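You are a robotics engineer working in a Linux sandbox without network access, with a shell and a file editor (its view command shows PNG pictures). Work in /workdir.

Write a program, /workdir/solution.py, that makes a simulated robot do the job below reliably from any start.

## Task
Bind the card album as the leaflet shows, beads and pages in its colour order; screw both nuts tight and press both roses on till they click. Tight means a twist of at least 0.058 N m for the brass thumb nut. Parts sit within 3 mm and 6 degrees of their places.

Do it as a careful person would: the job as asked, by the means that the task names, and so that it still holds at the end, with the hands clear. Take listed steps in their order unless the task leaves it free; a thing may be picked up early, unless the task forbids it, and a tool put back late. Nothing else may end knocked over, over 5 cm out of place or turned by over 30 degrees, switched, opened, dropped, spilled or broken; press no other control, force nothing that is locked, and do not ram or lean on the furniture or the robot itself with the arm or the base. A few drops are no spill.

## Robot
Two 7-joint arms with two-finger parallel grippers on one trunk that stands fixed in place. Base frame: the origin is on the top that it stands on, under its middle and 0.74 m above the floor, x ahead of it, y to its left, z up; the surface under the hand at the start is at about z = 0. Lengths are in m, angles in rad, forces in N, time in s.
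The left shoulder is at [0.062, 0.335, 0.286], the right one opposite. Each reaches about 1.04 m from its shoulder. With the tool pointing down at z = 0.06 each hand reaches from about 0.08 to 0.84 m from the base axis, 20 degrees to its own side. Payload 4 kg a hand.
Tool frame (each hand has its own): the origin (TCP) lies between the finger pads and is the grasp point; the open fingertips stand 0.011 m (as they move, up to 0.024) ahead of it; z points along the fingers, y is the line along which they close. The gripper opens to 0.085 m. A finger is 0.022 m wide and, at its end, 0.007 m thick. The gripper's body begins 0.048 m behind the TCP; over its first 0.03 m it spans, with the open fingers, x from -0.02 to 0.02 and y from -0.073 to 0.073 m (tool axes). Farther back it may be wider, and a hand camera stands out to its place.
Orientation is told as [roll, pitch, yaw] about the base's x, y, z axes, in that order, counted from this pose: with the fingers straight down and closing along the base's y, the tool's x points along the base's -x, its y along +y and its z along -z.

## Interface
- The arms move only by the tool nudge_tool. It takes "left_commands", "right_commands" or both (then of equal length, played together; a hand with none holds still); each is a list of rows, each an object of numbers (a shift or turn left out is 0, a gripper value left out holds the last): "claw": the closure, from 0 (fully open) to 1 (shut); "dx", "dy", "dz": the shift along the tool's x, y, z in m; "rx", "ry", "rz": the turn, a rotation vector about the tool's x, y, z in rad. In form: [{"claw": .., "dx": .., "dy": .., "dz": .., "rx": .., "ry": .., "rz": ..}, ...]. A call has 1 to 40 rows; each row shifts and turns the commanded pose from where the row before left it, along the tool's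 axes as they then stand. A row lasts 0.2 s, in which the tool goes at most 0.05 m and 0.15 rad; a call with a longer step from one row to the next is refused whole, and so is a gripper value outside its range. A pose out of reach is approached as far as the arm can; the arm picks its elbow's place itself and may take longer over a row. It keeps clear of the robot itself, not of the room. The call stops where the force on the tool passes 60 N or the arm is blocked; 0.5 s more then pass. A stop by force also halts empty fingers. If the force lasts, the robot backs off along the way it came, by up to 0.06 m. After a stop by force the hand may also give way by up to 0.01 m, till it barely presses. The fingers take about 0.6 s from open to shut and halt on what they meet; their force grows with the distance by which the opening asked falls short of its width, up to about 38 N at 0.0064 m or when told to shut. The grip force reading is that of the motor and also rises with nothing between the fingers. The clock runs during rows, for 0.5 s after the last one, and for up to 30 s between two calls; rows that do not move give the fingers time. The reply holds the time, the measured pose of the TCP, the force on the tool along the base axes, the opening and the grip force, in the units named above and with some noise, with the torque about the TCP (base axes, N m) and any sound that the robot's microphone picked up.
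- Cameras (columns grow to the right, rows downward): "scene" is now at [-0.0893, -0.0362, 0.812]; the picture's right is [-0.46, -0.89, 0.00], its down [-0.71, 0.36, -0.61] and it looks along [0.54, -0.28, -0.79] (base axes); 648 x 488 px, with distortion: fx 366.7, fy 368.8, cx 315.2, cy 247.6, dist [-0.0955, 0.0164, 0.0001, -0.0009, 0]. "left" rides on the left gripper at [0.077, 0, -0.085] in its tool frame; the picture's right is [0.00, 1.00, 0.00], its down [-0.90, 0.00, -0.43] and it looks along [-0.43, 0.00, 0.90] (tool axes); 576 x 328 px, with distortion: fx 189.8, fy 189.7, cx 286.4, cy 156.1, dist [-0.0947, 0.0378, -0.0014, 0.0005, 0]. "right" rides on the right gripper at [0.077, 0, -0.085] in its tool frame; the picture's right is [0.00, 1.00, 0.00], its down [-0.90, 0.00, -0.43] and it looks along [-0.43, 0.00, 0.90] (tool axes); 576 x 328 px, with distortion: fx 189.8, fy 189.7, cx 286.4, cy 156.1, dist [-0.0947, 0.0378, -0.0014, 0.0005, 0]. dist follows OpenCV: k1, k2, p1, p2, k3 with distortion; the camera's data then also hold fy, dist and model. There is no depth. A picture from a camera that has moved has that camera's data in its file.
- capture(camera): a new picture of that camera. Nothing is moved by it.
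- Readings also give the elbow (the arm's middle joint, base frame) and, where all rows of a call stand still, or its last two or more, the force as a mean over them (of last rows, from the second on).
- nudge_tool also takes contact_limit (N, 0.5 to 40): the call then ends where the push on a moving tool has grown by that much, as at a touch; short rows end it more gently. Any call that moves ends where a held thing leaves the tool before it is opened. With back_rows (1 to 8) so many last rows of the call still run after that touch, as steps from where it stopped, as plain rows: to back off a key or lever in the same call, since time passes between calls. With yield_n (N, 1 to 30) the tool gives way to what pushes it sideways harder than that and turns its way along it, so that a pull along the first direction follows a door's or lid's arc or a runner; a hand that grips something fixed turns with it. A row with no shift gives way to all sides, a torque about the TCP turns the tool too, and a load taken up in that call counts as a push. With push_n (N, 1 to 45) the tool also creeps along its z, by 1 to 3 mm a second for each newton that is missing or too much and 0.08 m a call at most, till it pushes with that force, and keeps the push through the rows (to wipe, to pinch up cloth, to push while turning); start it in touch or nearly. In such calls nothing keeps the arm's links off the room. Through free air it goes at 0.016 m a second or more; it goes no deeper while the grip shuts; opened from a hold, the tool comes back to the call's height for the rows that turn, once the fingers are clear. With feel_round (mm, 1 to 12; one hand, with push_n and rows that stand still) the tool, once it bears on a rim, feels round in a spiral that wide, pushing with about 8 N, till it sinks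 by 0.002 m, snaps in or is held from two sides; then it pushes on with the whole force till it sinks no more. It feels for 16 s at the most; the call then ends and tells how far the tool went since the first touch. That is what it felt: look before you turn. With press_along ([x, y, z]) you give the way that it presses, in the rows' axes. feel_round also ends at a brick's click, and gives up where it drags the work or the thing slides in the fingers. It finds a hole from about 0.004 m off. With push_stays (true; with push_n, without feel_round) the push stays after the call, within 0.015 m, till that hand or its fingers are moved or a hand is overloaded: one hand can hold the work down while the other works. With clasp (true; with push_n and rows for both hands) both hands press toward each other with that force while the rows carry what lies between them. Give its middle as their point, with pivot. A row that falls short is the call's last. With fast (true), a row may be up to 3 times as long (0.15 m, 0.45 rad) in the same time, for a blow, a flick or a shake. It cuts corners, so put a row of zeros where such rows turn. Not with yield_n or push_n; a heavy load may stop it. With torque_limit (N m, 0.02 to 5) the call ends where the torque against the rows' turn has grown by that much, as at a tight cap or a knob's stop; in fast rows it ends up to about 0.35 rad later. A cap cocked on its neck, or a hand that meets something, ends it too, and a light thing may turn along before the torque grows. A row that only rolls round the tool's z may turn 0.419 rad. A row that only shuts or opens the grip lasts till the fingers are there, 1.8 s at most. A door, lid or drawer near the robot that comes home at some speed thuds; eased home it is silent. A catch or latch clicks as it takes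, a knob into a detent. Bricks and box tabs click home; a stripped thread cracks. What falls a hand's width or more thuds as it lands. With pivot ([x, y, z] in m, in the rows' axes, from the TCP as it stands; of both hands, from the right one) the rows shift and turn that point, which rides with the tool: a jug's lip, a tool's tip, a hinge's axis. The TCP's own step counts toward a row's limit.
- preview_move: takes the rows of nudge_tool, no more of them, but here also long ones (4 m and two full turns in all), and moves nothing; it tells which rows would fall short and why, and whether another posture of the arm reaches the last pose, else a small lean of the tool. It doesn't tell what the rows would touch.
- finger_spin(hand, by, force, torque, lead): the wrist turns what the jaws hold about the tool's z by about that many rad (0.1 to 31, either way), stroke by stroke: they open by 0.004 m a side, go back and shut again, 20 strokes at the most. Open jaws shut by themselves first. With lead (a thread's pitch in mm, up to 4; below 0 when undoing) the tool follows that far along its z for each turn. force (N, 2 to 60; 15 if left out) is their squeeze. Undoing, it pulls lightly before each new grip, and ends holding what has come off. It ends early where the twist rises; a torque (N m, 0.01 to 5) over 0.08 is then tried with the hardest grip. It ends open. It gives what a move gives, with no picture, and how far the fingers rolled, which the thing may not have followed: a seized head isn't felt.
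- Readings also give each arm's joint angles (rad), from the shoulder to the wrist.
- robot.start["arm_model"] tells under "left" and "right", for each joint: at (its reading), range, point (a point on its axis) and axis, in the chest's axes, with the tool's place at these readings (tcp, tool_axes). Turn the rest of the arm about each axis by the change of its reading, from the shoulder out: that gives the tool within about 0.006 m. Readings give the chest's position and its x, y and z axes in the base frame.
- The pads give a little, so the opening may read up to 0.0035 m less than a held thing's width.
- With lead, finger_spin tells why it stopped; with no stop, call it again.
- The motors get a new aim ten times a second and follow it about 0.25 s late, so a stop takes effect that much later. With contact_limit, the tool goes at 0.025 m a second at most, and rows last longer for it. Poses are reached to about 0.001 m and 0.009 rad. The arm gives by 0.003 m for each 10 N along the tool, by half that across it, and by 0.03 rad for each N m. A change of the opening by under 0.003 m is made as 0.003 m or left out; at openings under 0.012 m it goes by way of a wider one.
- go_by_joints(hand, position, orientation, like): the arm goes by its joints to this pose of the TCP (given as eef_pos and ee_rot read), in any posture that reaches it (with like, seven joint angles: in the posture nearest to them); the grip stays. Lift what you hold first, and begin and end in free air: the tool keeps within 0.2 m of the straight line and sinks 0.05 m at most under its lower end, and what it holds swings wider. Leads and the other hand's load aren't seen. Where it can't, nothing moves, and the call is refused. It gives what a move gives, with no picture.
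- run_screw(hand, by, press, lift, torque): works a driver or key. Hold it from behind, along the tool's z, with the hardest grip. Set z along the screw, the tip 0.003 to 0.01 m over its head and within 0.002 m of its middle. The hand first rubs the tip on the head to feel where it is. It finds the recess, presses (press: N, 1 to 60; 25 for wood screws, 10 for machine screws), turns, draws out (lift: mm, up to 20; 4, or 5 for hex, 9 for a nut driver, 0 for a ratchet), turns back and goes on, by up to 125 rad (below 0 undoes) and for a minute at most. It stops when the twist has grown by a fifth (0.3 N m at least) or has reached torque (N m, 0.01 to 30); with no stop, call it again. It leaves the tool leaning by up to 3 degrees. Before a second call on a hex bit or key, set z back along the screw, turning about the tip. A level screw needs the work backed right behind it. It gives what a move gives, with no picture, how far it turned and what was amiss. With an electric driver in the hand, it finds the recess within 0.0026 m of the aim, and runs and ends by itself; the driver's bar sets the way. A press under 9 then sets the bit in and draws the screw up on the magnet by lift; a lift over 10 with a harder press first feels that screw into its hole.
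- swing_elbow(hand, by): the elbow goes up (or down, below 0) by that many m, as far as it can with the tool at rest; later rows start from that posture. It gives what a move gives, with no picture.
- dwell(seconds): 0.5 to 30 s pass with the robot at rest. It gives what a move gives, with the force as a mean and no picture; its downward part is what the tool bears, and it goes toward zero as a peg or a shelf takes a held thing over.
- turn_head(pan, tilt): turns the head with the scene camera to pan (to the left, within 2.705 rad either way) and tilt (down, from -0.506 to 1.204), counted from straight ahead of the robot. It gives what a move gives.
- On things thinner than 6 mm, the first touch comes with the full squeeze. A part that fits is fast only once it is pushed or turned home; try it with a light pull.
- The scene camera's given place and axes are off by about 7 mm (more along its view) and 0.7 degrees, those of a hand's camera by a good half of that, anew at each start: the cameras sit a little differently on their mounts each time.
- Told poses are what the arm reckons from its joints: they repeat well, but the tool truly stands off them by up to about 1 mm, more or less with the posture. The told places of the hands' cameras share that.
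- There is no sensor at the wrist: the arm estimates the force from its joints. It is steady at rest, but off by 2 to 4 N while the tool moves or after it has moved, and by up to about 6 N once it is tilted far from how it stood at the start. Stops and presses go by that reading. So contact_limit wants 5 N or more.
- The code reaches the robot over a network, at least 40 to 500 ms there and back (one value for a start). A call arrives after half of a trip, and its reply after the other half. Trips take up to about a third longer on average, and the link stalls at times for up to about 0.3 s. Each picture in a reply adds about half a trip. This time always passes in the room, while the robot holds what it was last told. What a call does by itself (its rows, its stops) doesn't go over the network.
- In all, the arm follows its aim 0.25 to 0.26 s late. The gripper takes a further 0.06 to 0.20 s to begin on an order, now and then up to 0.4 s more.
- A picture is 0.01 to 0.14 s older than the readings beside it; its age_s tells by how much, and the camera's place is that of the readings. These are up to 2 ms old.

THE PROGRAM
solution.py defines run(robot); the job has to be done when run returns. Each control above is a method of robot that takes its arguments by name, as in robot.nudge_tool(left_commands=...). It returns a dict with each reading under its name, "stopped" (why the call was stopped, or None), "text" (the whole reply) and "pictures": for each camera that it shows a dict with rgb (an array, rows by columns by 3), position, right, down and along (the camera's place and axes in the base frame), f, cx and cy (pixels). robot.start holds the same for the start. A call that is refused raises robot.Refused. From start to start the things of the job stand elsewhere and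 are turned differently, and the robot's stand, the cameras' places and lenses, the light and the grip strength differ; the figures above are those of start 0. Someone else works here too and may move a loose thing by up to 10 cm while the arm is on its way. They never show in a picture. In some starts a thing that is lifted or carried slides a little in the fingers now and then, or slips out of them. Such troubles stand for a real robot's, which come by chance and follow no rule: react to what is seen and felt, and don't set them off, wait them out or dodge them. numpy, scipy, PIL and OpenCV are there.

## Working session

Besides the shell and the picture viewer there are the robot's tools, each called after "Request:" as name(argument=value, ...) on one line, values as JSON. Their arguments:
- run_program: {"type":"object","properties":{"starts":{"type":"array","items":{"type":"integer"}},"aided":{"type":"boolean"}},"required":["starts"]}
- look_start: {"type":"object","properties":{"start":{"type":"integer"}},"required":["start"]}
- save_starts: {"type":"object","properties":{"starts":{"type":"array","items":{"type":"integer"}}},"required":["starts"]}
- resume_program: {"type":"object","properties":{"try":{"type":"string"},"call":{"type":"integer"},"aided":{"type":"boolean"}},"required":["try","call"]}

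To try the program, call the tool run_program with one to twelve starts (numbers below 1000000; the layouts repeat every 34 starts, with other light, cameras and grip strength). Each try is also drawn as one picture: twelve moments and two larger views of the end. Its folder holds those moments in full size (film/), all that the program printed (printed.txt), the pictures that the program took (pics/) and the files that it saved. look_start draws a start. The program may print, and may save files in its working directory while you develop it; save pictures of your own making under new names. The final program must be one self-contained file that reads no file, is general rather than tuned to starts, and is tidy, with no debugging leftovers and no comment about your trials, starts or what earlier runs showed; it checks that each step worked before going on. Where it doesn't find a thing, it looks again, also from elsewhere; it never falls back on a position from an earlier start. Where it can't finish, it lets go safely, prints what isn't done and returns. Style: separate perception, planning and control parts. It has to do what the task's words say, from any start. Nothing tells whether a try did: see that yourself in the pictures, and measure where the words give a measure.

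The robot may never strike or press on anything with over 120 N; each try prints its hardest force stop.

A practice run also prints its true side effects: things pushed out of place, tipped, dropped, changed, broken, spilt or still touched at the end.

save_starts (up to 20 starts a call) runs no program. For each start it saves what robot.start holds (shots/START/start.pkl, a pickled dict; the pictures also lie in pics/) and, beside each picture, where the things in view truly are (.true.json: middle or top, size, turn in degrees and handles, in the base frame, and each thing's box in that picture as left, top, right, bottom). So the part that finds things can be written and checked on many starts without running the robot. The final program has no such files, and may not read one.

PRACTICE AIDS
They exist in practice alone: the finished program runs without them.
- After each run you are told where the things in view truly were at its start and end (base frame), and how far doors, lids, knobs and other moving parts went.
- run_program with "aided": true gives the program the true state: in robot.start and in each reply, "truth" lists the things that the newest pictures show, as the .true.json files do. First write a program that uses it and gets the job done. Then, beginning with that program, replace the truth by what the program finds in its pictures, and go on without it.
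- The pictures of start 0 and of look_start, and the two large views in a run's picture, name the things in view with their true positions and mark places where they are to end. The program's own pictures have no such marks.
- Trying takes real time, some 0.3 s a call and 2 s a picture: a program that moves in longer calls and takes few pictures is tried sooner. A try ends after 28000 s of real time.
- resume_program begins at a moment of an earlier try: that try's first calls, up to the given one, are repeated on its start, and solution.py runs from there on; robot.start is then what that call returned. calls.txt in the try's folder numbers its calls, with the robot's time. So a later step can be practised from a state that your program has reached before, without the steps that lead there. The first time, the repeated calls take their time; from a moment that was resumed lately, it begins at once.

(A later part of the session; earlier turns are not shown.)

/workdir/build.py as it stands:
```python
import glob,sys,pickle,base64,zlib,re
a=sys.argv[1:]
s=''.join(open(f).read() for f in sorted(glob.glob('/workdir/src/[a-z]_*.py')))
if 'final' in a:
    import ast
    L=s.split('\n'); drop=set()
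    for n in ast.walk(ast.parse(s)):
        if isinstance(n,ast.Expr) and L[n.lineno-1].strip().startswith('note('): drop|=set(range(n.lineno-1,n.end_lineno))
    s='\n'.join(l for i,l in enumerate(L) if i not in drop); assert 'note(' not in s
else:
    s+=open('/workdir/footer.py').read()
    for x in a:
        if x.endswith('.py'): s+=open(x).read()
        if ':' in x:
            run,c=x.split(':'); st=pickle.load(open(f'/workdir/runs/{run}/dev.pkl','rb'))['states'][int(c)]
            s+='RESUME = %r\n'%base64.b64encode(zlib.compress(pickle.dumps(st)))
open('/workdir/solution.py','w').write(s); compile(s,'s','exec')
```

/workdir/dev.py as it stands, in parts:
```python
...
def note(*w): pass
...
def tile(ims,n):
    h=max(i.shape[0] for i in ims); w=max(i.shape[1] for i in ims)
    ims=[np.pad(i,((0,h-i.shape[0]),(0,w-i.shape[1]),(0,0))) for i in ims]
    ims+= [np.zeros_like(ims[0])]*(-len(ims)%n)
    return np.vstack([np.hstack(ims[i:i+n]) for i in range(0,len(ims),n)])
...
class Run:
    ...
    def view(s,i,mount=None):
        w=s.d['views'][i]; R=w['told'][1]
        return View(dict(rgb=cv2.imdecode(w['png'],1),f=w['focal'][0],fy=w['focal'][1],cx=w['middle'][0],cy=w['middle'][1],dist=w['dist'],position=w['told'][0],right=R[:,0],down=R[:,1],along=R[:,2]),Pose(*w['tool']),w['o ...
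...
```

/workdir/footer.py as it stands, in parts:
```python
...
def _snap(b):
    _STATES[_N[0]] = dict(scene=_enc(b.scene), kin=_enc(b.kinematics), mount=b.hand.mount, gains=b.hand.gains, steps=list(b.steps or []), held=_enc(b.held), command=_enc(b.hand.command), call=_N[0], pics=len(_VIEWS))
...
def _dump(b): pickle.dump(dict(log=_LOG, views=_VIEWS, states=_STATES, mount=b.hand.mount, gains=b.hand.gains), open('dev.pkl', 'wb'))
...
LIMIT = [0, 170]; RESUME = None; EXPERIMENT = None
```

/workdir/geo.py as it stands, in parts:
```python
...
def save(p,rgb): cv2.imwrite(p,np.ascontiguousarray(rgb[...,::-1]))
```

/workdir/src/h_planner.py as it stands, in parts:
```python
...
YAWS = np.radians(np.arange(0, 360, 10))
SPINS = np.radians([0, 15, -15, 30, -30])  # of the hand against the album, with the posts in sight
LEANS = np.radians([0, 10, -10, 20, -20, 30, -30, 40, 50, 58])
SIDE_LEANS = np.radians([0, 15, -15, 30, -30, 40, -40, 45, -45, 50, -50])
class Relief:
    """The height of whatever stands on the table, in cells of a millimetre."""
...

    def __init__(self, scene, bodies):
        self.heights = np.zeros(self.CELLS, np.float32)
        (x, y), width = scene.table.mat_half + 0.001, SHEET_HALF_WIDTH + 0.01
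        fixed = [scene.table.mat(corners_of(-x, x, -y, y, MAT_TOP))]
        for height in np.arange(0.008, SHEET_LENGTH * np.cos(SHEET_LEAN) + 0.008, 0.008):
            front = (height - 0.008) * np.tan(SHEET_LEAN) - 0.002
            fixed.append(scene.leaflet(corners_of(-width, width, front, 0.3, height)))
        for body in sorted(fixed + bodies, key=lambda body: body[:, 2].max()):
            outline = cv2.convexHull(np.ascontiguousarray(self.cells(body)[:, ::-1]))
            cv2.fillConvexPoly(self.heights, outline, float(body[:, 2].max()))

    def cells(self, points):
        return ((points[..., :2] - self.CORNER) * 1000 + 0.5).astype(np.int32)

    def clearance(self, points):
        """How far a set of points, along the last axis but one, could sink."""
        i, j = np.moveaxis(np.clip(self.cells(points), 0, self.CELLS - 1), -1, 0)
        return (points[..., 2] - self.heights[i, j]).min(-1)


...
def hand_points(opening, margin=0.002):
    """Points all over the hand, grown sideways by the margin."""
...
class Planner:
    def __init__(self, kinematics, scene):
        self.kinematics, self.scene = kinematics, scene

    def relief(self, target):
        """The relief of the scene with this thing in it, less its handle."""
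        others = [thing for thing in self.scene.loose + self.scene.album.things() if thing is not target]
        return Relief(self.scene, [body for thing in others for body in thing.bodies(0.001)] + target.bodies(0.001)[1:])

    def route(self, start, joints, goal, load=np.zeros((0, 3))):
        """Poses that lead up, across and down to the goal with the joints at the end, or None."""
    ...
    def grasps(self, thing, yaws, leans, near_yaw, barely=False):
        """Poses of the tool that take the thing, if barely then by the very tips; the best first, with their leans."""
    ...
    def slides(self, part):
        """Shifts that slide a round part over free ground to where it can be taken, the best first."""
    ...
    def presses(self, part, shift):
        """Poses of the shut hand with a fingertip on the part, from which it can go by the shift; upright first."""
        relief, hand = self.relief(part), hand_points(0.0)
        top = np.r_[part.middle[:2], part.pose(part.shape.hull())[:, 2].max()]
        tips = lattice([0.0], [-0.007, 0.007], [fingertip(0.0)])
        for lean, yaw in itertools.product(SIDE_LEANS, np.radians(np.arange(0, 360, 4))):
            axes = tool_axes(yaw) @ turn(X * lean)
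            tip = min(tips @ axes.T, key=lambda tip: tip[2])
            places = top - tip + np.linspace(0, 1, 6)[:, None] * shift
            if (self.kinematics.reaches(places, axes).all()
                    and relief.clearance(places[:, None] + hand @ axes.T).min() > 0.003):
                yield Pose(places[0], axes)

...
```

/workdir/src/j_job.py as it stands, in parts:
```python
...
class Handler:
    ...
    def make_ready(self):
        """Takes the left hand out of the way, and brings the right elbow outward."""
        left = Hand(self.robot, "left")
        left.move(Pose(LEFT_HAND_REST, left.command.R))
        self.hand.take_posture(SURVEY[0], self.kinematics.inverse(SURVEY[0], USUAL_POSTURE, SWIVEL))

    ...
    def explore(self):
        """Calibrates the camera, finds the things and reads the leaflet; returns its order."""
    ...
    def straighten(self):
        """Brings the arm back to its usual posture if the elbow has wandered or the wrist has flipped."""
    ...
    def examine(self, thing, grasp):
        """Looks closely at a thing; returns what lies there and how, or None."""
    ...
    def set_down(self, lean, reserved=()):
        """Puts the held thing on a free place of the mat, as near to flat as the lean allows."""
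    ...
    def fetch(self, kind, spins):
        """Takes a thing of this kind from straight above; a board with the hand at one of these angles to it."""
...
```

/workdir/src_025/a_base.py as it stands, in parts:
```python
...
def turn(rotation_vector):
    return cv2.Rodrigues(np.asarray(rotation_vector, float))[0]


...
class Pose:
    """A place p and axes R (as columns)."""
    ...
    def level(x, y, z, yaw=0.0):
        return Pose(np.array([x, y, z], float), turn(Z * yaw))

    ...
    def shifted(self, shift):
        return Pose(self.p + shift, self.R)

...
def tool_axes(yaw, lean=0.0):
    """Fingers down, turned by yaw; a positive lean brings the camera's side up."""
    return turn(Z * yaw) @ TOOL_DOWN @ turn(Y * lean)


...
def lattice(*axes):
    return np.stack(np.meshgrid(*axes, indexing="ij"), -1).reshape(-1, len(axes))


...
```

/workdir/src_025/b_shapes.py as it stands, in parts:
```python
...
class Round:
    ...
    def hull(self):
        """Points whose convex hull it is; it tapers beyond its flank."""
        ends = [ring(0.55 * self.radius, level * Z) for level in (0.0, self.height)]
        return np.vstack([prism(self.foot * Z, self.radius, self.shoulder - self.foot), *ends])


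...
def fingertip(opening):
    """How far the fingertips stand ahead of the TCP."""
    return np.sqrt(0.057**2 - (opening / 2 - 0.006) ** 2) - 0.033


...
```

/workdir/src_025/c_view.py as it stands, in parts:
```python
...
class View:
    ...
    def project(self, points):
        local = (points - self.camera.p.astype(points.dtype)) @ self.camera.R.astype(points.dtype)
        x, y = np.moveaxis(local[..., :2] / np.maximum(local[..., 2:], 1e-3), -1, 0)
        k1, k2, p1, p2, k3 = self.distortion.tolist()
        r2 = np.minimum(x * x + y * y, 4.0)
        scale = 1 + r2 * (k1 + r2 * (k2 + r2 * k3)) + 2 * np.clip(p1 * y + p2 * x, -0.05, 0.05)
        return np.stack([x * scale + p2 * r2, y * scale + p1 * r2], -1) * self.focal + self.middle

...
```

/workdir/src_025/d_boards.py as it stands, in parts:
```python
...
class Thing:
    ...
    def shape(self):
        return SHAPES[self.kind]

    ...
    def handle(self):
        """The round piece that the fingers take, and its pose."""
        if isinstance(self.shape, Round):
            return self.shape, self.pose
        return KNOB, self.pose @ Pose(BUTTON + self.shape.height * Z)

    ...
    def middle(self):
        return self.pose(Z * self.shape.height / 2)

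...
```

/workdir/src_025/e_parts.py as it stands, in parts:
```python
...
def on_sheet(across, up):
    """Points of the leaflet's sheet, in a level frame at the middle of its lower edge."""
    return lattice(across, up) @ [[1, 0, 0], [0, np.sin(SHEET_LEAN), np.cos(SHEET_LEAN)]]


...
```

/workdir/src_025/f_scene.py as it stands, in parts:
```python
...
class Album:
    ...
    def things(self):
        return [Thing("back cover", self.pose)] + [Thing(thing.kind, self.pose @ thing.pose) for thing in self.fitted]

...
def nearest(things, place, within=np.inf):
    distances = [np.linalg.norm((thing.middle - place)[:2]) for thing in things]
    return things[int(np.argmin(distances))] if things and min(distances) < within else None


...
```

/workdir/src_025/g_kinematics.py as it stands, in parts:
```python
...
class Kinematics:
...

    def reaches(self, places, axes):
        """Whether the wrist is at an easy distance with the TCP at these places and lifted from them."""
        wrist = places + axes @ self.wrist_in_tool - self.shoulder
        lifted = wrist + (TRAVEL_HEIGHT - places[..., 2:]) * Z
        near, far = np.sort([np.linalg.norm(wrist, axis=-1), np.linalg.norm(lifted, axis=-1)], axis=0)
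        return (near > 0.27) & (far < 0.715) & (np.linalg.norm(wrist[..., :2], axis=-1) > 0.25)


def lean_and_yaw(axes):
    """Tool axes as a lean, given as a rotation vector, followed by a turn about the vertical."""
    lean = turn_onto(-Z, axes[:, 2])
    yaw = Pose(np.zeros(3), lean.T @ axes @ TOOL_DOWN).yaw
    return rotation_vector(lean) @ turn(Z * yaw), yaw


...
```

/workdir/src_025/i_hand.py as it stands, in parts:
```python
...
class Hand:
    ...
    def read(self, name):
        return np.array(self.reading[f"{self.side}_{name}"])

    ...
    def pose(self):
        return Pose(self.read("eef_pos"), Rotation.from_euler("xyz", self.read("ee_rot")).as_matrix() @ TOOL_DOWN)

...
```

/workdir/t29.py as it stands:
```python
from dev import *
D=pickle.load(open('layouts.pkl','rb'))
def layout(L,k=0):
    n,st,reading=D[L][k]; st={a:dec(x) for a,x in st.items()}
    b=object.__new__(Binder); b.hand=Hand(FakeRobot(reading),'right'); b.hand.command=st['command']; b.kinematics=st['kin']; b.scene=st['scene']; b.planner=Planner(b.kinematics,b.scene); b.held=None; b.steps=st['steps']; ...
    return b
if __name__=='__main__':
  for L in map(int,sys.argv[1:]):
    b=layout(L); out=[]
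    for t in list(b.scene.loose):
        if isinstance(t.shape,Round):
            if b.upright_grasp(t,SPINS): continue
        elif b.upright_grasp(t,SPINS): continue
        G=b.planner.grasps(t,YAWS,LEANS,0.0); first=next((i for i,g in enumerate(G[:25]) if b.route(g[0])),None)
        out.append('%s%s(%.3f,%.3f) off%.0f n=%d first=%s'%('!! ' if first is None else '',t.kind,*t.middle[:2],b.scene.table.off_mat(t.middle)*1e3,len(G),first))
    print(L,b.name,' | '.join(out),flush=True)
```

```bash
cd /workdir && cat > t31.py <<'E'
from t29 import *
b=layout(3,0); b.scene.loose=[]; print(b.scene.table.mat.yaw)
part=Thing('nut',Pose.level(.86,.075,0)); shift=np.array([0.0207,-0.0773,0])
relief, hand = b.planner.relief(part), hand_points(0.0)
top = np.r_[part.middle[:2], part.pose(part.shape.hull())[:, 2].max()]
tips = lattice([0.0], [-0.007, 0.007], [fingertip(0.0)])
for lean in np.radians([40,45,50,55,-40,-45,-50,-55]):
  row=[]
  for yaw in np.radians(np.arange(0, 360, 4)):
    axes = tool_axes(yaw) @ turn(X * lean)
    tip = min(tips @ axes.T, key=lambda tip: tip[2])
    places = top - tip + np.linspace(0, 1, 6)[:, None] * shift
    az=np.degrees(np.arctan2(axes[1,2],axes[0,2]))
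    if az<50 or az>80: continue
    wr=np.linalg.norm(places+axes@b.kinematics.wrist_in_tool-b.kinematics.shoulder,axis=1).max()
    C=relief.clearance(places[:, None] + hand @ axes.T); k=C.argmin()
    P=places[k]+hand@axes.T; i,j=np.clip(relief.cells(P),0,relief.CELLS-1).T; w=np.argmin(P[:,2]-relief.heights[i,j])
    row.append('az%.0f r%.3f c%.0f k%d %s'%(az,wr,C.min()*1e3,k,(hand[w]*1e3).round()))
  print(np.degrees(lean).round()); [print('   ',r) for r in row]
r=Run('020_start411')
ims=[]
for i in (4,5,7):
    v=r.view(i); im=cv2.resize(np.clip(v.rgb,0,255).astype('u1'),None,fx=2,fy=2,interpolation=cv2.INTER_CUBIC)
    pts=b.scene.leaflet(np.vstack([on_sheet([-.215,.215],np.linspace(0,.33,34)),on_sheet(np.linspace(-.215,.215,44),[0,.33])]))
    for u in v.project(pts): cv2.circle(im,tuple(np.round(np.clip(u,-999,2999)*2+.5).astype(int).tolist()),1,(0,255,255),-1)
    ims.append(im)
save('o.png',tile(ims,1))
E
python t31.py
```

```text
-0.002953312490843371
40.0
    az54 r0.712 c-34 k0 [-18.  35. -33.]
    az58 r0.721 c-24 k0 [-32. -14. -56.]
    az62 r0.732 c-13 k0 [-42. -47. -75.]
    az66 r0.744 c-5 k0 [-42. -47. -75.]
    az70 r0.756 c3 k0 [-42. -47. -75.]
    az74 r0.769 c11 k0 [-42. -47. -75.]
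    az78 r0.782 c11 k0 [-42. -47. -75.]
45.0
    az54 r0.695 c-31 k0 [-18.  35. -33.]
    az58 r0.707 c-20 k0 [-32. -14. -56.]
    az62 r0.719 c-12 k0 [-32. -14. -56.]
    az66 r0.732 c2 k0 [-22.  34. -44.]
    az70 r0.746 c12 k0 [-13.   9.  24.]
    az74 r0.760 c12 k0 [-13.   9.  24.]
    az78 r0.775 c12 k0 [-13.   9.  24.]
50.0
    az54 r0.682 c-36 k0 [-18.  35. -33.]
    az58 r0.695 c-28 k0 [-18.  35. -33.]
    az62 r0.708 c-8 k0 [-32. -14. -56.]
    az66 r0.723 c-4 k0 [-22.  34. -44.]
    az70 r0.738 c7 k1 [  0.  64. -44.]
    az74 r0.754 c7 k1 [  0.  64. -44.]
    az78 r0.770 c7 k1 [-22.  64. -44.]
55.0
    az54 r0.671 c-42 k0 [-18.  35. -33.]
    az58 r0.685 c-34 k0 [-18.  35. -33.]
    az62 r0.700 c-11 k0 [-22.  34. -44.]
    az66 r0.715 c-3 k0 [-22.  64. -44.]
    az70 r0.732 c-1 k1 [  0.  64. -44.]
    az74 r0.749 c-1 k1 [  0.  64. -44.]
    az78 r0.767 c-1 k1 [-22.  64. -44.]
-40.0
    az54 r0.712 c-88 k0 [102.  67. -75.]
    az58 r0.721 c-72 k0 [102.  67. -75.]
    az62 r0.732 c-64 k0 [102.  67. -75.]
    az66 r0.744 c-56 k0 [102.  67. -75.]
    az70 r0.756 c-40 k0 [102.  67. -75.]
    az74 r0.769 c-32 k0 [102.  67. -75.]
    az78 r0.782 c-16 k0 [102.  67. -75.]
-45.0
    az54 r0.695 c-73 k0 [102.  67. -75.]
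    az58 r0.707 c-57 k0 [102.  67. -75.]
    az62 r0.719 c-49 k0 [102.  67. -75.]
    az66 r0.732 c-41 k0 [102.  67. -75.]
    az70 r0.746 c-25 k0 [102.  67. -75.]
    az74 r0.760 c-9 k0 [102.  67. -75.]
    az78 r0.775 c-1 k0 [102.  67. -75.]
-50.0
    az54 r0.682 c-59 k0 [102.  67. -75.]
    az58 r0.695 c-43 k0 [102.  67. -75.]
    az62 r0.708 c-35 k0 [102.  67. -75.]
    az66 r0.723 c-19 k0 [102.  67. -75.]
    az70 r0.738 c-11 k0 [102.  67. -75.]
    az74 r0.754 c5 k0 [102.  67. -75.]
    az78 r0.770 c7 k1 [-22. -64. -44.]
-55.0
    az54 r0.671 c-49 k0 [102.  34. -75.]
    az58 r0.685 c-34 k0 [ 18. -35. -33.]
    az62 r0.700 c-22 k0 [102.  67. -75.]
    az66 r0.715 c-6 k0 [102.  67. -75.]
    az70 r0.732 c-1 k1 [-22. -64. -44.]
    az74 r0.749 c-1 k1 [-22. -64. -44.]
    az78 r0.767 c-1 k1 [-22. -64. -44.]
```

View /workdir/o.png

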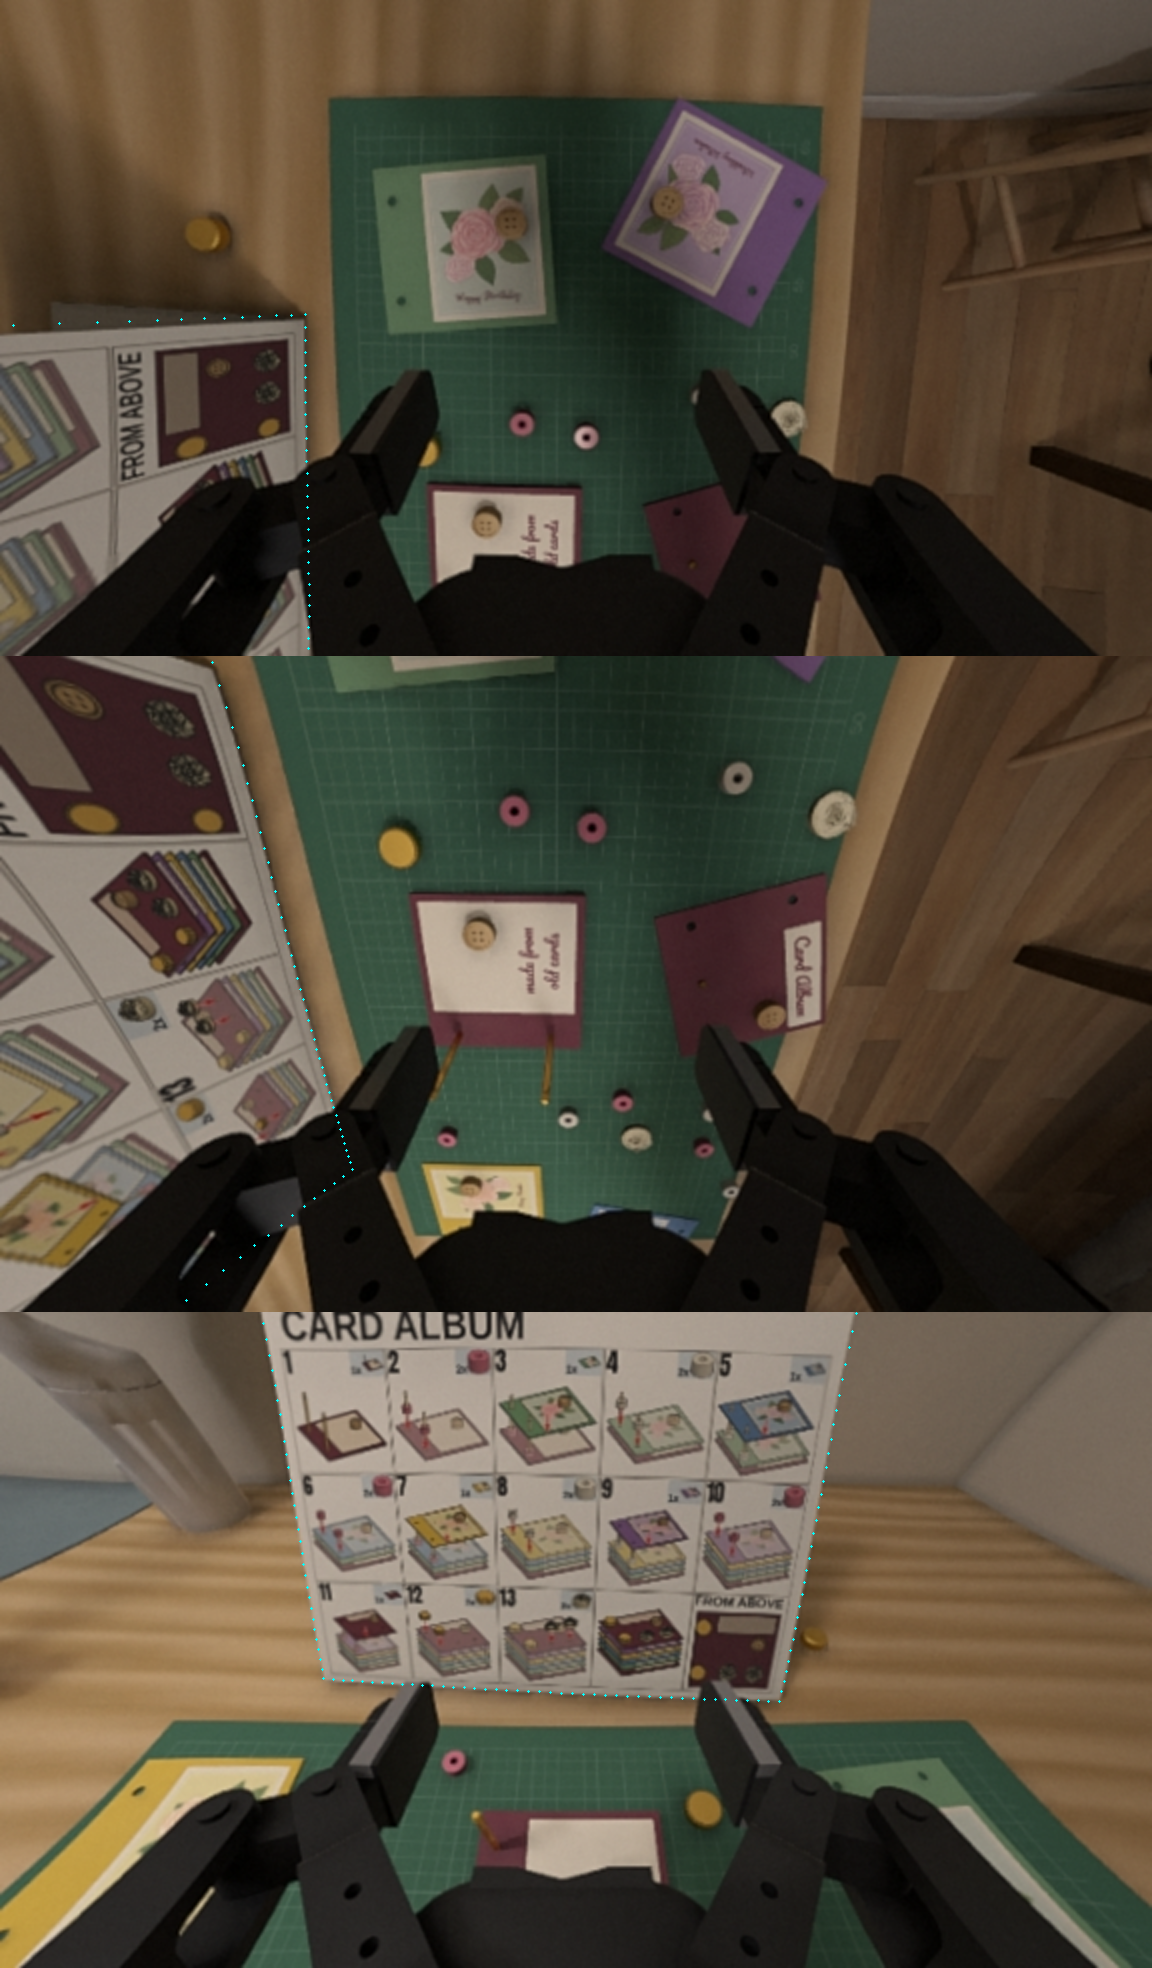

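```bash
cd /workdir && cat > t31.py <<'E'
from t29 import *
b=layout(3,0); b.scene.loose=[]
part=Thing('nut',Pose.level(.86,.075,0)); shift=np.array([0.0207,-0.0773,0])
hand = hand_points(0.0,0.0)
top = np.r_[part.middle[:2], part.pose(part.shape.hull())[:, 2].max()]
tips = lattice([0.0], [-0.007, 0.007], [fingertip(0.0)])
from scipy.spatial import cKDTree
T=cKDTree(b.scene.leaflet(on_sheet(np.linspace(.1,.213,114),np.linspace(0,.33,331))))
for lean in np.radians([40,45,50,55,60]):
  row=[]
  for yaw in np.radians(np.arange(0, 360, 2)):
    axes = tool_axes(yaw) @ turn(X * lean)
    tip = min(tips @ axes.T, key=lambda tip: tip[2])
    places = top - tip + np.linspace(0, 1, 17)[:, None] * shift
    az=np.degrees(np.arctan2(axes[1,2],axes[0,2]))
    if az<55 or az>70: continue
    wr=np.linalg.norm(places+axes@b.kinematics.wrist_in_tool-b.kinematics.shoulder,axis=1).max()
    lifted=np.linalg.norm(places[0]*[1,1,0]+Z*.13+axes@b.kinematics.wrist_in_tool-b.kinematics.shoulder)
    P=(places[:, None] + hand @ axes.T); d=T.query(P.reshape(-1,3))[0].reshape(P.shape[:2]); k,w=np.unravel_index(d.argmin(),d.shape)
    row.append('az%.0f r%.3f %.3f dist%.1f k%d %s low %.1f'%(az,wr,lifted,d.min()*1e3,k,(hand[w]*1e3).round(),P[...,2].min()*1e3))
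  print(np.degrees(lean).round()); [print('   ',r) for r in row]
E
python t31.py
```

```text
40.0
    az56 r0.716 0.721 dist2.7 k0 [-30.  13. -56.] low 13.0
    az58 r0.721 0.725 dist4.0 k0 [-30.  13. -56.] low 13.0
    az60 r0.726 0.730 dist5.7 k0 [-30.  13. -56.] low 13.0
    az62 r0.732 0.735 dist7.6 k0 [-30.  13. -56.] low 13.0
    az64 r0.738 0.740 dist9.6 k0 [-30.  13. -56.] low 13.0
    az66 r0.744 0.746 dist11.7 k0 [-30.  13. -56.] low 13.0
    az68 r0.750 0.751 dist12.6 k0 [-40. -45. -75.] low 13.0
    az70 r0.756 0.757 dist13.5 k0 [-40. -45. -75.] low 13.0
45.0
    az56 r0.701 0.702 dist0.7 k0 [-30.  13. -56.] low 13.0
    az58 r0.707 0.707 dist2.6 k0 [-30.  13. -56.] low 13.0
    az60 r0.713 0.712 dist4.8 k0 [-30.  13. -56.] low 13.0
    az62 r0.719 0.718 dist7.0 k0 [-30.  13. -56.] low 13.0
    az64 r0.725 0.724 dist9.1 k0 [-30.  13. -56.] low 13.0
    az66 r0.732 0.730 dist11.3 k0 [-30.  13. -56.] low 13.0
    az68 r0.739 0.736 dist13.5 k0 [-30.  13. -56.] low 13.0
    az70 r0.746 0.743 dist15.7 k0 [-30.  13. -56.] low 13.0
50.0
    az56 r0.688 0.685 dist0.4 k0 [-20.  62. -44.] low 13.0
    az58 r0.695 0.691 dist1.6 k0 [-20.  62. -44.] low 13.0
    az60 r0.701 0.697 dist3.3 k0 [-20.  62. -44.] low 13.0
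    az62 r0.708 0.703 dist5.5 k0 [-20.  62. -44.] low 13.0
    az64 r0.715 0.709 dist8.2 k0 [-20.  62. -44.] low 13.0
    az66 r0.723 0.716 dist11.0 k0 [-30.  13. -56.] low 13.0
    az68 r0.730 0.723 dist13.3 k0 [-30.  13. -56.] low 13.0
    az70 r0.738 0.730 dist15.6 k0 [-30.  13. -56.] low 13.0
55.0
    az56 r0.678 0.670 dist0.2 k1 [-20.  62. -44.] low 6.9
    az58 r0.685 0.676 dist1.7 k1 [-20.  62. -44.] low 6.9
    az60 r0.692 0.683 dist0.7 k0 [-20.  62. -44.] low 6.9
    az62 r0.700 0.690 dist2.7 k0 [-20.  62. -44.] low 6.9
    az64 r0.707 0.697 dist5.7 k0 [-20.  62. -44.] low 6.9
    az66 r0.715 0.704 dist8.6 k0 [-20.  62. -44.] low 6.9
    az68 r0.723 0.712 dist11.6 k0 [-20.  62. -44.] low 6.9
    az70 r0.732 0.720 dist14.7 k0 [-20.  62. -44.] low 6.9
60.0
    az56 r0.670 0.657 dist0.6 k2 [-20.  62. -44.] low -0.6
    az58 r0.678 0.664 dist0.9 k0 [-30.  40. -56.] low -0.6
    az60 r0.686 0.671 dist2.2 k1 [-20.  62. -44.] low -0.6
    az62 r0.694 0.679 dist4.4 k0 [-20.  62. -44.] low -0.6
    az64 r0.702 0.686 dist5.6 k0 [-20.  62. -44.] low -0.6
    az66 r0.710 0.694 dist7.9 k0 [-20.  62. -44.] low -0.6
    az68 r0.719 0.702 dist10.1 k0 [-30.  40. -56.] low -0.6
    az70 r0.728 0.711 dist12.3 k0 [-30.  40. -56.] low -0.6
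```

```bash
cd /workdir && python - <<'E'
p='src/h_planner.py'; s=open(p).read()
s=s.replace('''    def __init__(self, scene, bodies):
        self.heights''','''    def __init__(self, scene, bodies, beside_leaflet=0.01):
        self.heights''').replace("SHEET_HALF_WIDTH + 0.01\n        fixed","SHEET_HALF_WIDTH + beside_leaflet\n        fixed")
s=s.replace('''    def relief(self, target):
        """The relief of the scene with this thing in it, less its handle."""
        others = [thing for thing in self.scene.loose + self.scene.album.things() if thing is not target]
        return Relief(self.scene, [body for thing in others for body in thing.bodies(0.001)] + target.bodies(0.001)[1:])
''','''    def relief(self, target, beside_leaflet=0.01):
        """The relief of the scene with this thing in it, less its handle."""
        others = [thing for thing in self.scene.loose + self.scene.album.things() if thing is not target]
        bodies = [body for thing in others for body in thing.bodies(0.001)] + target.bodies(0.001)[1:]
        return Relief(self.scene, bodies, beside_leaflet)
''')
s=s.replace("relief, hand = self.relief(part), hand_points(0.0)","relief, hand = self.relief(part, beside_leaflet=0.001), hand_points(0.0)")
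s=s.replace("np.radians(np.arange(0, 360, 4))","np.radians(np.arange(0, 360, 2))")
s=s.replace("if (self.kinematics.reaches(places, axes).all()\n","if (self.kinematics.reaches(places, axes, farthest=0.725).all()\n")
open(p,'w').write(s)
p='src/g_kinematics.py'; s=open(p).read()
s=s.replace("def reaches(self, places, axes):","def reaches(self, places, axes, farthest=0.715):").replace("(far < 0.715)","(far < farthest)")
open(p,'w').write(s)
E
cat > t30.py <<'E'
from t29 import *
for k in (0,):
  for xy in ((.86,.075),(.8585,.0748),(.862,.0763),(.857,.078)):
    b=layout(3,k)
    b.scene.loose=[t for t in b.scene.loose if t.kind=='rose']
    t=Thing('nut',Pose.level(*xy,0)); b.scene.loose.append(t); t0=time.time()
    S=b.planner.slides(t); print(len(S),time.time()-t0)
    for s in S[:8]:
        m=Thing('nut',t.pose.shifted(s)); P=list(b.planner.presses(t,s)); G=b.planner.grasps(m,YAWS,LEANS,0)
        print('  ',s,len(P),[(int(np.degrees(lean_and_yaw(p.R)[1])),int(np.degrees(lean_and_yaw(p.R)[0][0])),bool(b.route(p))) for p in P[:5]])
        if xy[0]==.86: print('        ',[(int(np.degrees(lean_and_yaw(p.R)[1])),int(np.degrees(l)),round(p(Z*fingertip(.025))[2]*1e3),bool(b.route(p))) for p,l in G])
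E
python t30.py
```

```text
16 1.4984710216522217
   [ 0.04   -0.0693  0.    ] 0 []
         [(-130, 50, 12, True), (-140, 40, 11, True), (-150, 40, 11, True), (-120, 58, 14, True), (-130, 58, 14, True), (-140, 50, 12, False), (-150, 50, 12, False)]
   [ 0.0566 -0.0566  0.    ] 0 []
         [(-150, 40, 11, True), (-130, 50, 12, True), (-140, 50, 12, False), (-130, 58, 14, True), (-140, 58, 14, False), (-150, 50, 12, False)]
   [-0.   -0.06  0.  ] 3 [(154, -44, True), (156, -49, True), (158, -49, True)]
         [(-120, 50, 12, True), (-110, 58, 14, True), (-120, 58, 14, True)]
   [ 0.0155 -0.058   0.    ] 1 [(156, -49, True)]
         [(-120, 50, 12, True), (-120, 58, 14, True)]
   [ 0.0207 -0.0773  0.    ] 1 [(156, -49, True)]
         [(-130, 40, 11, True), (-120, 50, 12, True), (-120, 58, 14, True), (-130, 50, 14, True)]
   [ 0.03  -0.052  0.   ] 0 []
         [(-120, 50, 12, True), (-120, 58, 14, True)]
   [ 0.0424 -0.0424  0.    ] 0 []
         [(-140, 40, 11, True), (-120, 58, 14, True)]
   [ 0.052 -0.03   0.   ] 0 []
         [(-130, 50, 12, True), (-130, 58, 14, True)]
15 1.469707727432251
   [ 0.04   -0.0693  0.    ] 0 []
   [ 0.0566 -0.0566  0.    ] 0 []
   [-0.   -0.06  0.  ] 3 [(154, -44, True), (156, -49, True), (158, -49, True)]
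   [-0.   -0.08  0.  ] 3 [(154, -44, True), (156, -49, True), (158, -49, True)]
   [ 0.0155 -0.058   0.    ] 2 [(154, -44, True), (156, -49, True)]
   [ 0.0207 -0.0773  0.    ] 1 [(156, -49, True)]
   [ 0.03  -0.052  0.   ] 0 []
   [ 0.0424 -0.0424  0.    ] 0 []
17 1.7052206993103027
   [ 0.04   -0.0693  0.    ] 0 []
   [ 0.0566 -0.0566  0.    ] 0 []
   [-0.   -0.08  0.  ] 3 [(152, -44, True), (154, -49, True), (156, -49, True)]
   [ 0.0155 -0.058   0.    ] 3 [(152, -44, True), (154, -49, True), (156, -49, True)]
   [-0.   -0.06  0.  ] 3 [(152, -44, True), (154, -49, True), (156, -49, True)]
   [ 0.0207 -0.0773  0.    ] 3 [(152, -44, True), (154, -49, True), (156, -49, True)]
   [ 0.0707 -0.0707  0.    ] 0 []
   [ 0.052 -0.03   0.   ] 0 []
15 1.5752208232879639
   [-0.   -0.08  0.  ] 1 [(158, -49, True)]
   [ 0.0207 -0.0773  0.    ] 0 []
   [ 0.0566 -0.0566  0.    ] 0 []
   [ 0.0707 -0.0707  0.    ] 0 []
   [ 0.04   -0.0693  0.    ] 0 []
   [-0.   -0.06  0.  ] 1 [(158, -49, True)]
   [ 0.03  -0.052  0.   ] 0 []
   [ 0.052 -0.03   0.   ] 0 []
```

```bash
cd /workdir && python - <<'E'
p='src/h_planner.py'; s=open(p).read()
old=s[s.index("        tips = lattice([0.0], [-0.007, 0.007], [fingertip(0.0)])"):s.index("            if (self.kinematics.reaches(places, axes, farthest")]
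new='''        for lean, off_middle, yaw in itertools.product(SIDE_LEANS, (0, 0.006, -0.006), np.radians(range(0, 360, 2))):
            axes = tool_axes(yaw) @ turn(X * lean)
            tip = axes @ [off_middle, 0.007 * np.sign(lean), fingertip(0.0)]
            places = top - tip + np.linspace(0, 1, 6)[:, None] * shift
'''
s=s.replace(old,new)
open(p,'w').write(s)
E
python - <<'E'
exec(open('/workdir/dev.py').read())
for lean in (.7,-.7):
    a=tool_axes(1.0)@turn(X*lean); print(a@[0,.007*np.sign(lean),0])
E
python t30.py
cat > exp15.py <<'E'
LIMIT[1]=2500
def EXPERIMENT(b):
    b.make_ready(); b.explore(); b.straighten(); _snap(b)
    def hard(t): return isinstance(t.shape,Round) and not b.planner.grasps(t,YAWS,LEANS,0.0)
    for t in [t for t in b.scene.loose if hard(t)]:
        place=t.middle; kind=t.kind; note('HARD',kind,place)
        allowed=[]
        b.choose=lambda kind,tried,mis: (lambda o: o if o is not None and sum(np.linalg.norm(o.middle-p)<.02 for p in tried)<2 else None)(
            next((o for o in b.scene.loose if o.kind==kind and o.score==0.0 and o is b.scene.loose[-1]),None) or nearest([o for o in b.scene.loose if o.kind==kind],place,.11))
        try: b.fetch(kind,SPINS); note('FETCHED',b.held.pose.R[:,2]); b.set_down(0.0); b.examine(b.scene.loose[-1],None)
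        except Exception: note(traceback.format_exc())
        del b.choose; _snap(b); _dump(b)
E
python build.py exp15.py
```

```text
[-0.0045  0.0029 -0.0045]
[ 0.0045 -0.0029 -0.0045]
16 2.310688018798828
   [ 0.04   -0.0693  0.    ] 0 []
         [(-130, 50, 12, True), (-140, 40, 11, True), (-150, 40, 11, True), (-120, 58, 14, True), (-130, 58, 14, True), (-140, 50, 12, False), (-150, 50, 12, False)]
   [ 0.0566 -0.0566  0.    ] 0 []
         [(-150, 40, 11, True), (-130, 50, 12, True), (-140, 50, 12, False), (-130, 58, 14, True), (-140, 58, 14, False), (-150, 50, 12, False)]
   [-0.   -0.06  0.  ] 13 [(144, -39, True), (146, -39, True), (154, -44, True), (148, -44, True), (150, -44, True)]
         [(-120, 50, 12, True), (-110, 58, 14, True), (-120, 58, 14, True)]
   [ 0.0155 -0.058   0.    ] 10 [(144, -39, True), (146, -39, True), (148, -44, True), (150, -44, True), (152, -44, True)]
         [(-120, 50, 12, True), (-120, 58, 14, True)]
   [ 0.0207 -0.0773  0.    ] 9 [(144, -39, True), (146, -39, True), (148, -44, True), (150, -44, True), (156, -49, True)]
         [(-130, 40, 11, True), (-120, 50, 12, True), (-120, 58, 14, True), (-130, 50, 14, True)]
   [ 0.03  -0.052  0.   ] 1 [(150, -49, True)]
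         [(-120, 50, 12, True), (-120, 58, 14, True)]
   [ 0.0424 -0.0424  0.    ] 0 []
         [(-140, 40, 11, True), (-120, 58, 14, True)]
   [ 0.052 -0.03   0.   ] 0 []
         [(-130, 50, 12, True), (-130, 58, 14, True)]
15 1.9585974216461182
   [ 0.04   -0.0693  0.    ] 0 []
   [ 0.0566 -0.0566  0.    ] 0 []
   [-0.   -0.06  0.  ] 13 [(146, -39, True), (154, -44, True), (156, -44, False), (148, -44, True), (150, -44, True)]
   [-0.   -0.08  0.  ] 13 [(146, -39, True), (154, -44, True), (156, -44, False), (148, -44, True), (150, -44, True)]
   [ 0.0155 -0.058   0.    ] 10 [(146, -39, True), (154, -44, True), (148, -44, True), (150, -44, True), (152, -44, True)]
   [ 0.0207 -0.0773  0.    ] 8 [(146, -39, True), (148, -44, True), (150, -44, True), (152, -44, True), (156, -49, True)]
   [ 0.03  -0.052  0.   ] 1 [(152, -49, True)]
   [ 0.0424 -0.0424  0.    ] 0 []
17 1.4595756530761719
   [ 0.04   -0.0693  0.    ] 0 []
   [ 0.0566 -0.0566  0.    ] 0 []
   [-0.   -0.08  0.  ] 11 [(144, -39, True), (152, -44, True), (148, -44, True), (150, -44, True), (152, -44, True)]
   [ 0.0155 -0.058   0.    ] 9 [(144, -39, True), (152, -44, True), (148, -44, True), (150, -44, True), (154, -49, True)]
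   [-0.   -0.06  0.  ] 11 [(144, -39, True), (152, -44, True), (148, -44, True), (150, -44, True), (152, -44, True)]
   [ 0.0207 -0.0773  0.    ] 9 [(144, -39, True), (152, -44, True), (148, -44, True), (150, -44, True), (154, -49, True)]
   [ 0.0707 -0.0707  0.    ] 0 []
   [ 0.052 -0.03   0.   ] 0 []
15 1.6257977485656738
   [-0.   -0.08  0.  ] 6 [(150, -44, True), (152, -44, True), (158, -49, True), (160, -49, False), (154, -49, True)]
   [ 0.0207 -0.0773  0.    ] 3 [(150, -44, True), (152, -44, True), (154, -49, True)]
   [ 0.0566 -0.0566  0.    ] 0 []
   [ 0.0707 -0.0707  0.    ] 0 []
   [ 0.04   -0.0693  0.    ] 0 []
   [-0.   -0.06  0.  ] 6 [(150, -44, True), (152, -44, True), (158, -49, True), (160, -49, False), (154, -49, True)]
   [ 0.03  -0.052  0.   ] 0 []
   [ 0.052 -0.03   0.   ] 0 []
```

Request:
run_program(starts=[3,551], aided=true)

```text
start 3: the program ran to its end; ended at 142 s after 56 calls; force stops 0; side effects: none; picture: runs/026_start3/film.png
truly, at the start (base frame, m): album back cover middle [0.61, -0.15, 0.044], turned 0.0 degrees; spacer bead middle [0.442, -0.088, 0.011], turned -51.0 degrees; spacer bead middle [0.725, -0.165, 0.011], turned -159.0 degrees; album page middle [0.853, -0.122, 0.012], turned -85.0 degrees; spacer bead middle [0.747, -0.297, 0.011], turned -12.0 degrees; spacer bead middle [0.367, -0.372, 0.011], turned -42.0 degrees; album page middle [0.261, -0.277, 0.012], turned 75.0 degrees; spacer bead middle [0.521, -0.056, 0.011], turned -103.0 degrees; spacer bead middle [0.716, -0.212, 0.011], turned -176.0 degrees; album page middle [0.335, -0.115, 0.012], turned 1.0 degrees; spacer bead middle [0.472, -0.201, 0.011], turned 170.0 degrees; spacer bead middle [0.48, -0.33, 0.011],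 turned 98.0 degrees; album page middle [0.879, -0.302, 0.012], turned 64.0 degrees; spacer bead middle [0.493, -0.248, 0.011], turned -7.0 degrees; spacer bead middle [0.432, -0.331, 0.011], turned 129.0 degrees; album front cover middle [0.615, -0.333, 0.013], turned -163.0 degrees
truly, at the end (base frame, m): album back cover middle [0.61, -0.15, 0.044], turned 0.0 degrees; spacer bead middle [0.442, -0.088, 0.011], turned -51.0 degrees; spacer bead middle [0.725, -0.165, 0.011], turned -159.0 degrees; album page middle [0.853, -0.122, 0.012], turned -85.0 degrees; spacer bead middle [0.747, -0.297, 0.011], turned -12.0 degrees; spacer bead middle [0.367, -0.372, 0.011], turned -42.0 degrees; album page middle [0.261, -0.277, 0.012], turned 75.0 degrees; spacer bead middle [0.521, -0.056, 0.011], turned -103.0 degrees; spacer bead middle [0.716, -0.212, 0.011], turned -176.0 degrees; album page middle [0.335, -0.115, 0.012], turned 1.0 degrees; spacer bead middle [0.472, -0.201, 0.011], turned 170.0 degrees; spacer bead middle [0.48, -0.33, 0.011], turned 98.0 degrees; album page middle [0.879, -0.302, 0.012], turned 64.0 degrees; spacer bead middle [0.493, -0.248, 0.011], turned -7.0 degrees; spacer bead middle [0.432, -0.331, 0.011], turned 129.0 degrees; album front cover middle [0.615, -0.333, 0.013], turned -163.0 degrees

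start 551: the program ran to its end; ended at 100 s after 45 calls; force stops 0; side effects: none; picture: runs/026_start551/film.png
truly, at the start (base frame, m): album back cover middle [0.556, -0.149, 0.044], turned -1.0 degrees; spacer bead middle [0.668, -0.031, 0.011], turned 132.0 degrees; spacer bead middle [0.666, -0.217, 0.011], turned 55.0 degrees; album page middle [0.876, -0.07, 0.012], turned 41.0 degrees; spacer bead middle [0.67, -0.331, 0.011], turned -100.0 degrees; spacer bead middle [0.45, -0.197, 0.011], turned 172.0 degrees; album page middle [0.215, -0.318, 0.012], turned -155.0 degrees; spacer bead middle [0.57, -0.058, 0.011], turned -159.0 degrees; spacer bead middle [0.64, -0.367, 0.011], turned 28.0 degrees; album page middle [0.282, -0.11, 0.012], turned 0.0 degrees; spacer bead middle [0.464, -0.389, 0.008], turned -6.0 degrees; spacer bead middle [0.825, -0.389, 0.008], turned 179.0 degrees; album page middle [0.83, -0.277, 0.012], turned -3.0 degrees; spacer bead middle [0.652, -0.261, 0.011], turned 10.0 degrees; spacer bead middle [0.359, -0.356, 0.011], turned -96.0 degrees; album front cover middle [0.554, -0.309, 0.013], turned 0.0 degrees
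truly, at the end (base frame, m): album back cover middle [0.556, -0.149, 0.044], turned -1.0 degrees; spacer bead middle [0.668, -0.031, 0.011], turned 132.0 degrees; spacer bead middle [0.666, -0.217, 0.011], turned 55.0 degrees; album page middle [0.876, -0.07, 0.012], turned 41.0 degrees; spacer bead middle [0.67, -0.331, 0.011], turned -100.0 degrees; spacer bead middle [0.45, -0.197, 0.011], turned 172.0 degrees; album page middle [0.215, -0.318, 0.012], turned -155.0 degrees; spacer bead middle [0.57, -0.058, 0.011], turned -159.0 degrees; spacer bead middle [0.64, -0.367, 0.011], turned 28.0 degrees; album page middle [0.282, -0.11, 0.012], turned 0.0 degrees; spacer bead middle [0.464, -0.389, 0.008], turned -6.0 degrees; spacer bead middle [0.733, -0.272, 0.011], turned 158.0 degrees; album page middle [0.83, -0.277, 0.012], turned -3.0 degrees; spacer bead middle [0.652, -0.261, 0.011], turned 10.0 degrees; spacer bead middle [0.359, -0.356, 0.011], turned -96.0 degrees; album front cover middle [0.554, -0.309, 0.013], turned 0.0 degrees
```

```bash
cd /workdir; cat runs/026_start3/notes.txt | cut -c1-220; echo; cat runs/026_start551/notes.txt | cut -c1-220
```

```text
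c18 p7 t37 leaflet 0.311 ['pink bead', 'green page', 'white bead', 'blue page', 'pink bead', 'yellow page', 'white bead', 'purple page', 'pink bead']
c18 p7 t37 straighten [-0.7   1.63 -1.67  1.42  0.6   0.96  1.18] 1.693
c20 p7 t46 straightened [-0.55  0.58 -1.2   1.55  0.54  1.39  0.72] 0.664
c20 p7 t46 HARD nut [0.8587 0.0695 0.0065]
c22 p8 t54 examined nut [ 0.8619  0.0732 -0.    ] 0.000 0.683
c23 p8 t64 slide nut [ 0.0155 -0.058   0.    ] [-40.   0.   0.] 140.000
c27 p9 t76 examined nut [ 0.8611  0.0736 -0.    ] 0.000 0.669
c28 p9 t87 slide nut [-0.   -0.06  0.  ] [-40.   0.   0.] 140.000
c29 p9 t89   stop: nudge_tool stopped in row 6 (right hand): the force on the tool changed by as muc [0.86, 0.0612, 0.0342] [0.4, -0.5, 2.8]
c29 p9 t89 touched [ 0.65 -0.96 -1.44] [ 0.4 -0.5  2.8]
c30 p9 t90 pressing [ 1.05 -0.16 -1.34] [ 0.1 -1.   4.1]
c31 p9 t94 slid [  0.95 -58.96  -1.14] [0.7 0.9 2.9]
c34 p10 t102 examined nut [ 0.8578  0.0151 -0.    ] 0.000 0.654
c34 p10 t102 bring near nut -120.000 50.000
c36 p11 t106 hover [ 1.23  0.52 -0.  ] 0.780 1.000
c38 p11 t110 gripped 0.025 [-12.55  -0.    26.6 ] [-12.55   0.19  26.6 ]
c45 p12 t125 examined nut [ 0.6687 -0.0538  0.0059] 0.000 0.887
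c47 p13 t128 hover [-0.0406  0.2681  0.001 ] 0.829 1.000
c49 p13 t132 gripped 0.024 [-0.36 -0.   24.85] [-0.36  0.02 24.85]
c50 p13 t133 FETCHED [-0.  0. -1.]
c56 p14 t141 examined nut [ 0.6699 -0.0529  0.0059] 0.000 0.884
c56 p14 t141 end; cpu 25.196

c18 p7 t40 leaflet 0.487 ['pink bead', 'green page', 'white bead', 'blue page', 'pink bead', 'yellow page', 'white bead', 'purple page', 'pink bead']
c18 p7 t40 straighten [-0.8   1.64 -1.67  1.64  0.66  0.87  1.08] 1.701
c20 p7 t48 straightened [-0.54  0.58 -1.2   1.55  0.55  1.4   0.71] 0.666
c20 p7 t48 HARD white bead [ 0.8246 -0.3859  0.005 ]
c22 p8 t54 examined white bead [ 0.8242 -0.3901 -0.    ] 0.000 0.926
c22 p8 t54 bring near white bead 0.000 -20.000
c25 p9 t67 hover [0.7609 0.4674 0.0019] 0.371 1.000
c27 p9 t70 gripped 0.016 [11.09  0.   29.61] [11.09  0.03 29.61]
c30 p9 t76   stop: nudge_tool stopped in row 4 (right hand): the force on the tool changed by as muc [0.7331, -0.271, 0.0397] [-1.6, -0.3, 1.2]
c34 p10 t82 examined white bead [ 0.735  -0.2698  0.006 ] 0.000 0.928
c36 p11 t85 hover [ 0.2975  0.079  -0.0249] 0.930 1.000
c36 p11 t85 flank [ 0.01 -0.09]
c38 p11 t89 gripped 0.015 [-0.45 -0.   25.23] [-0.45 -0.04 25.23]
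c39 p11 t90 FETCHED [-0.002  0.    -1.   ]
c45 p12 t100 examined white bead [ 0.7327 -0.272   0.006 ] 0.000 0.904
c45 p12 t100 end; cpu 16.349
```

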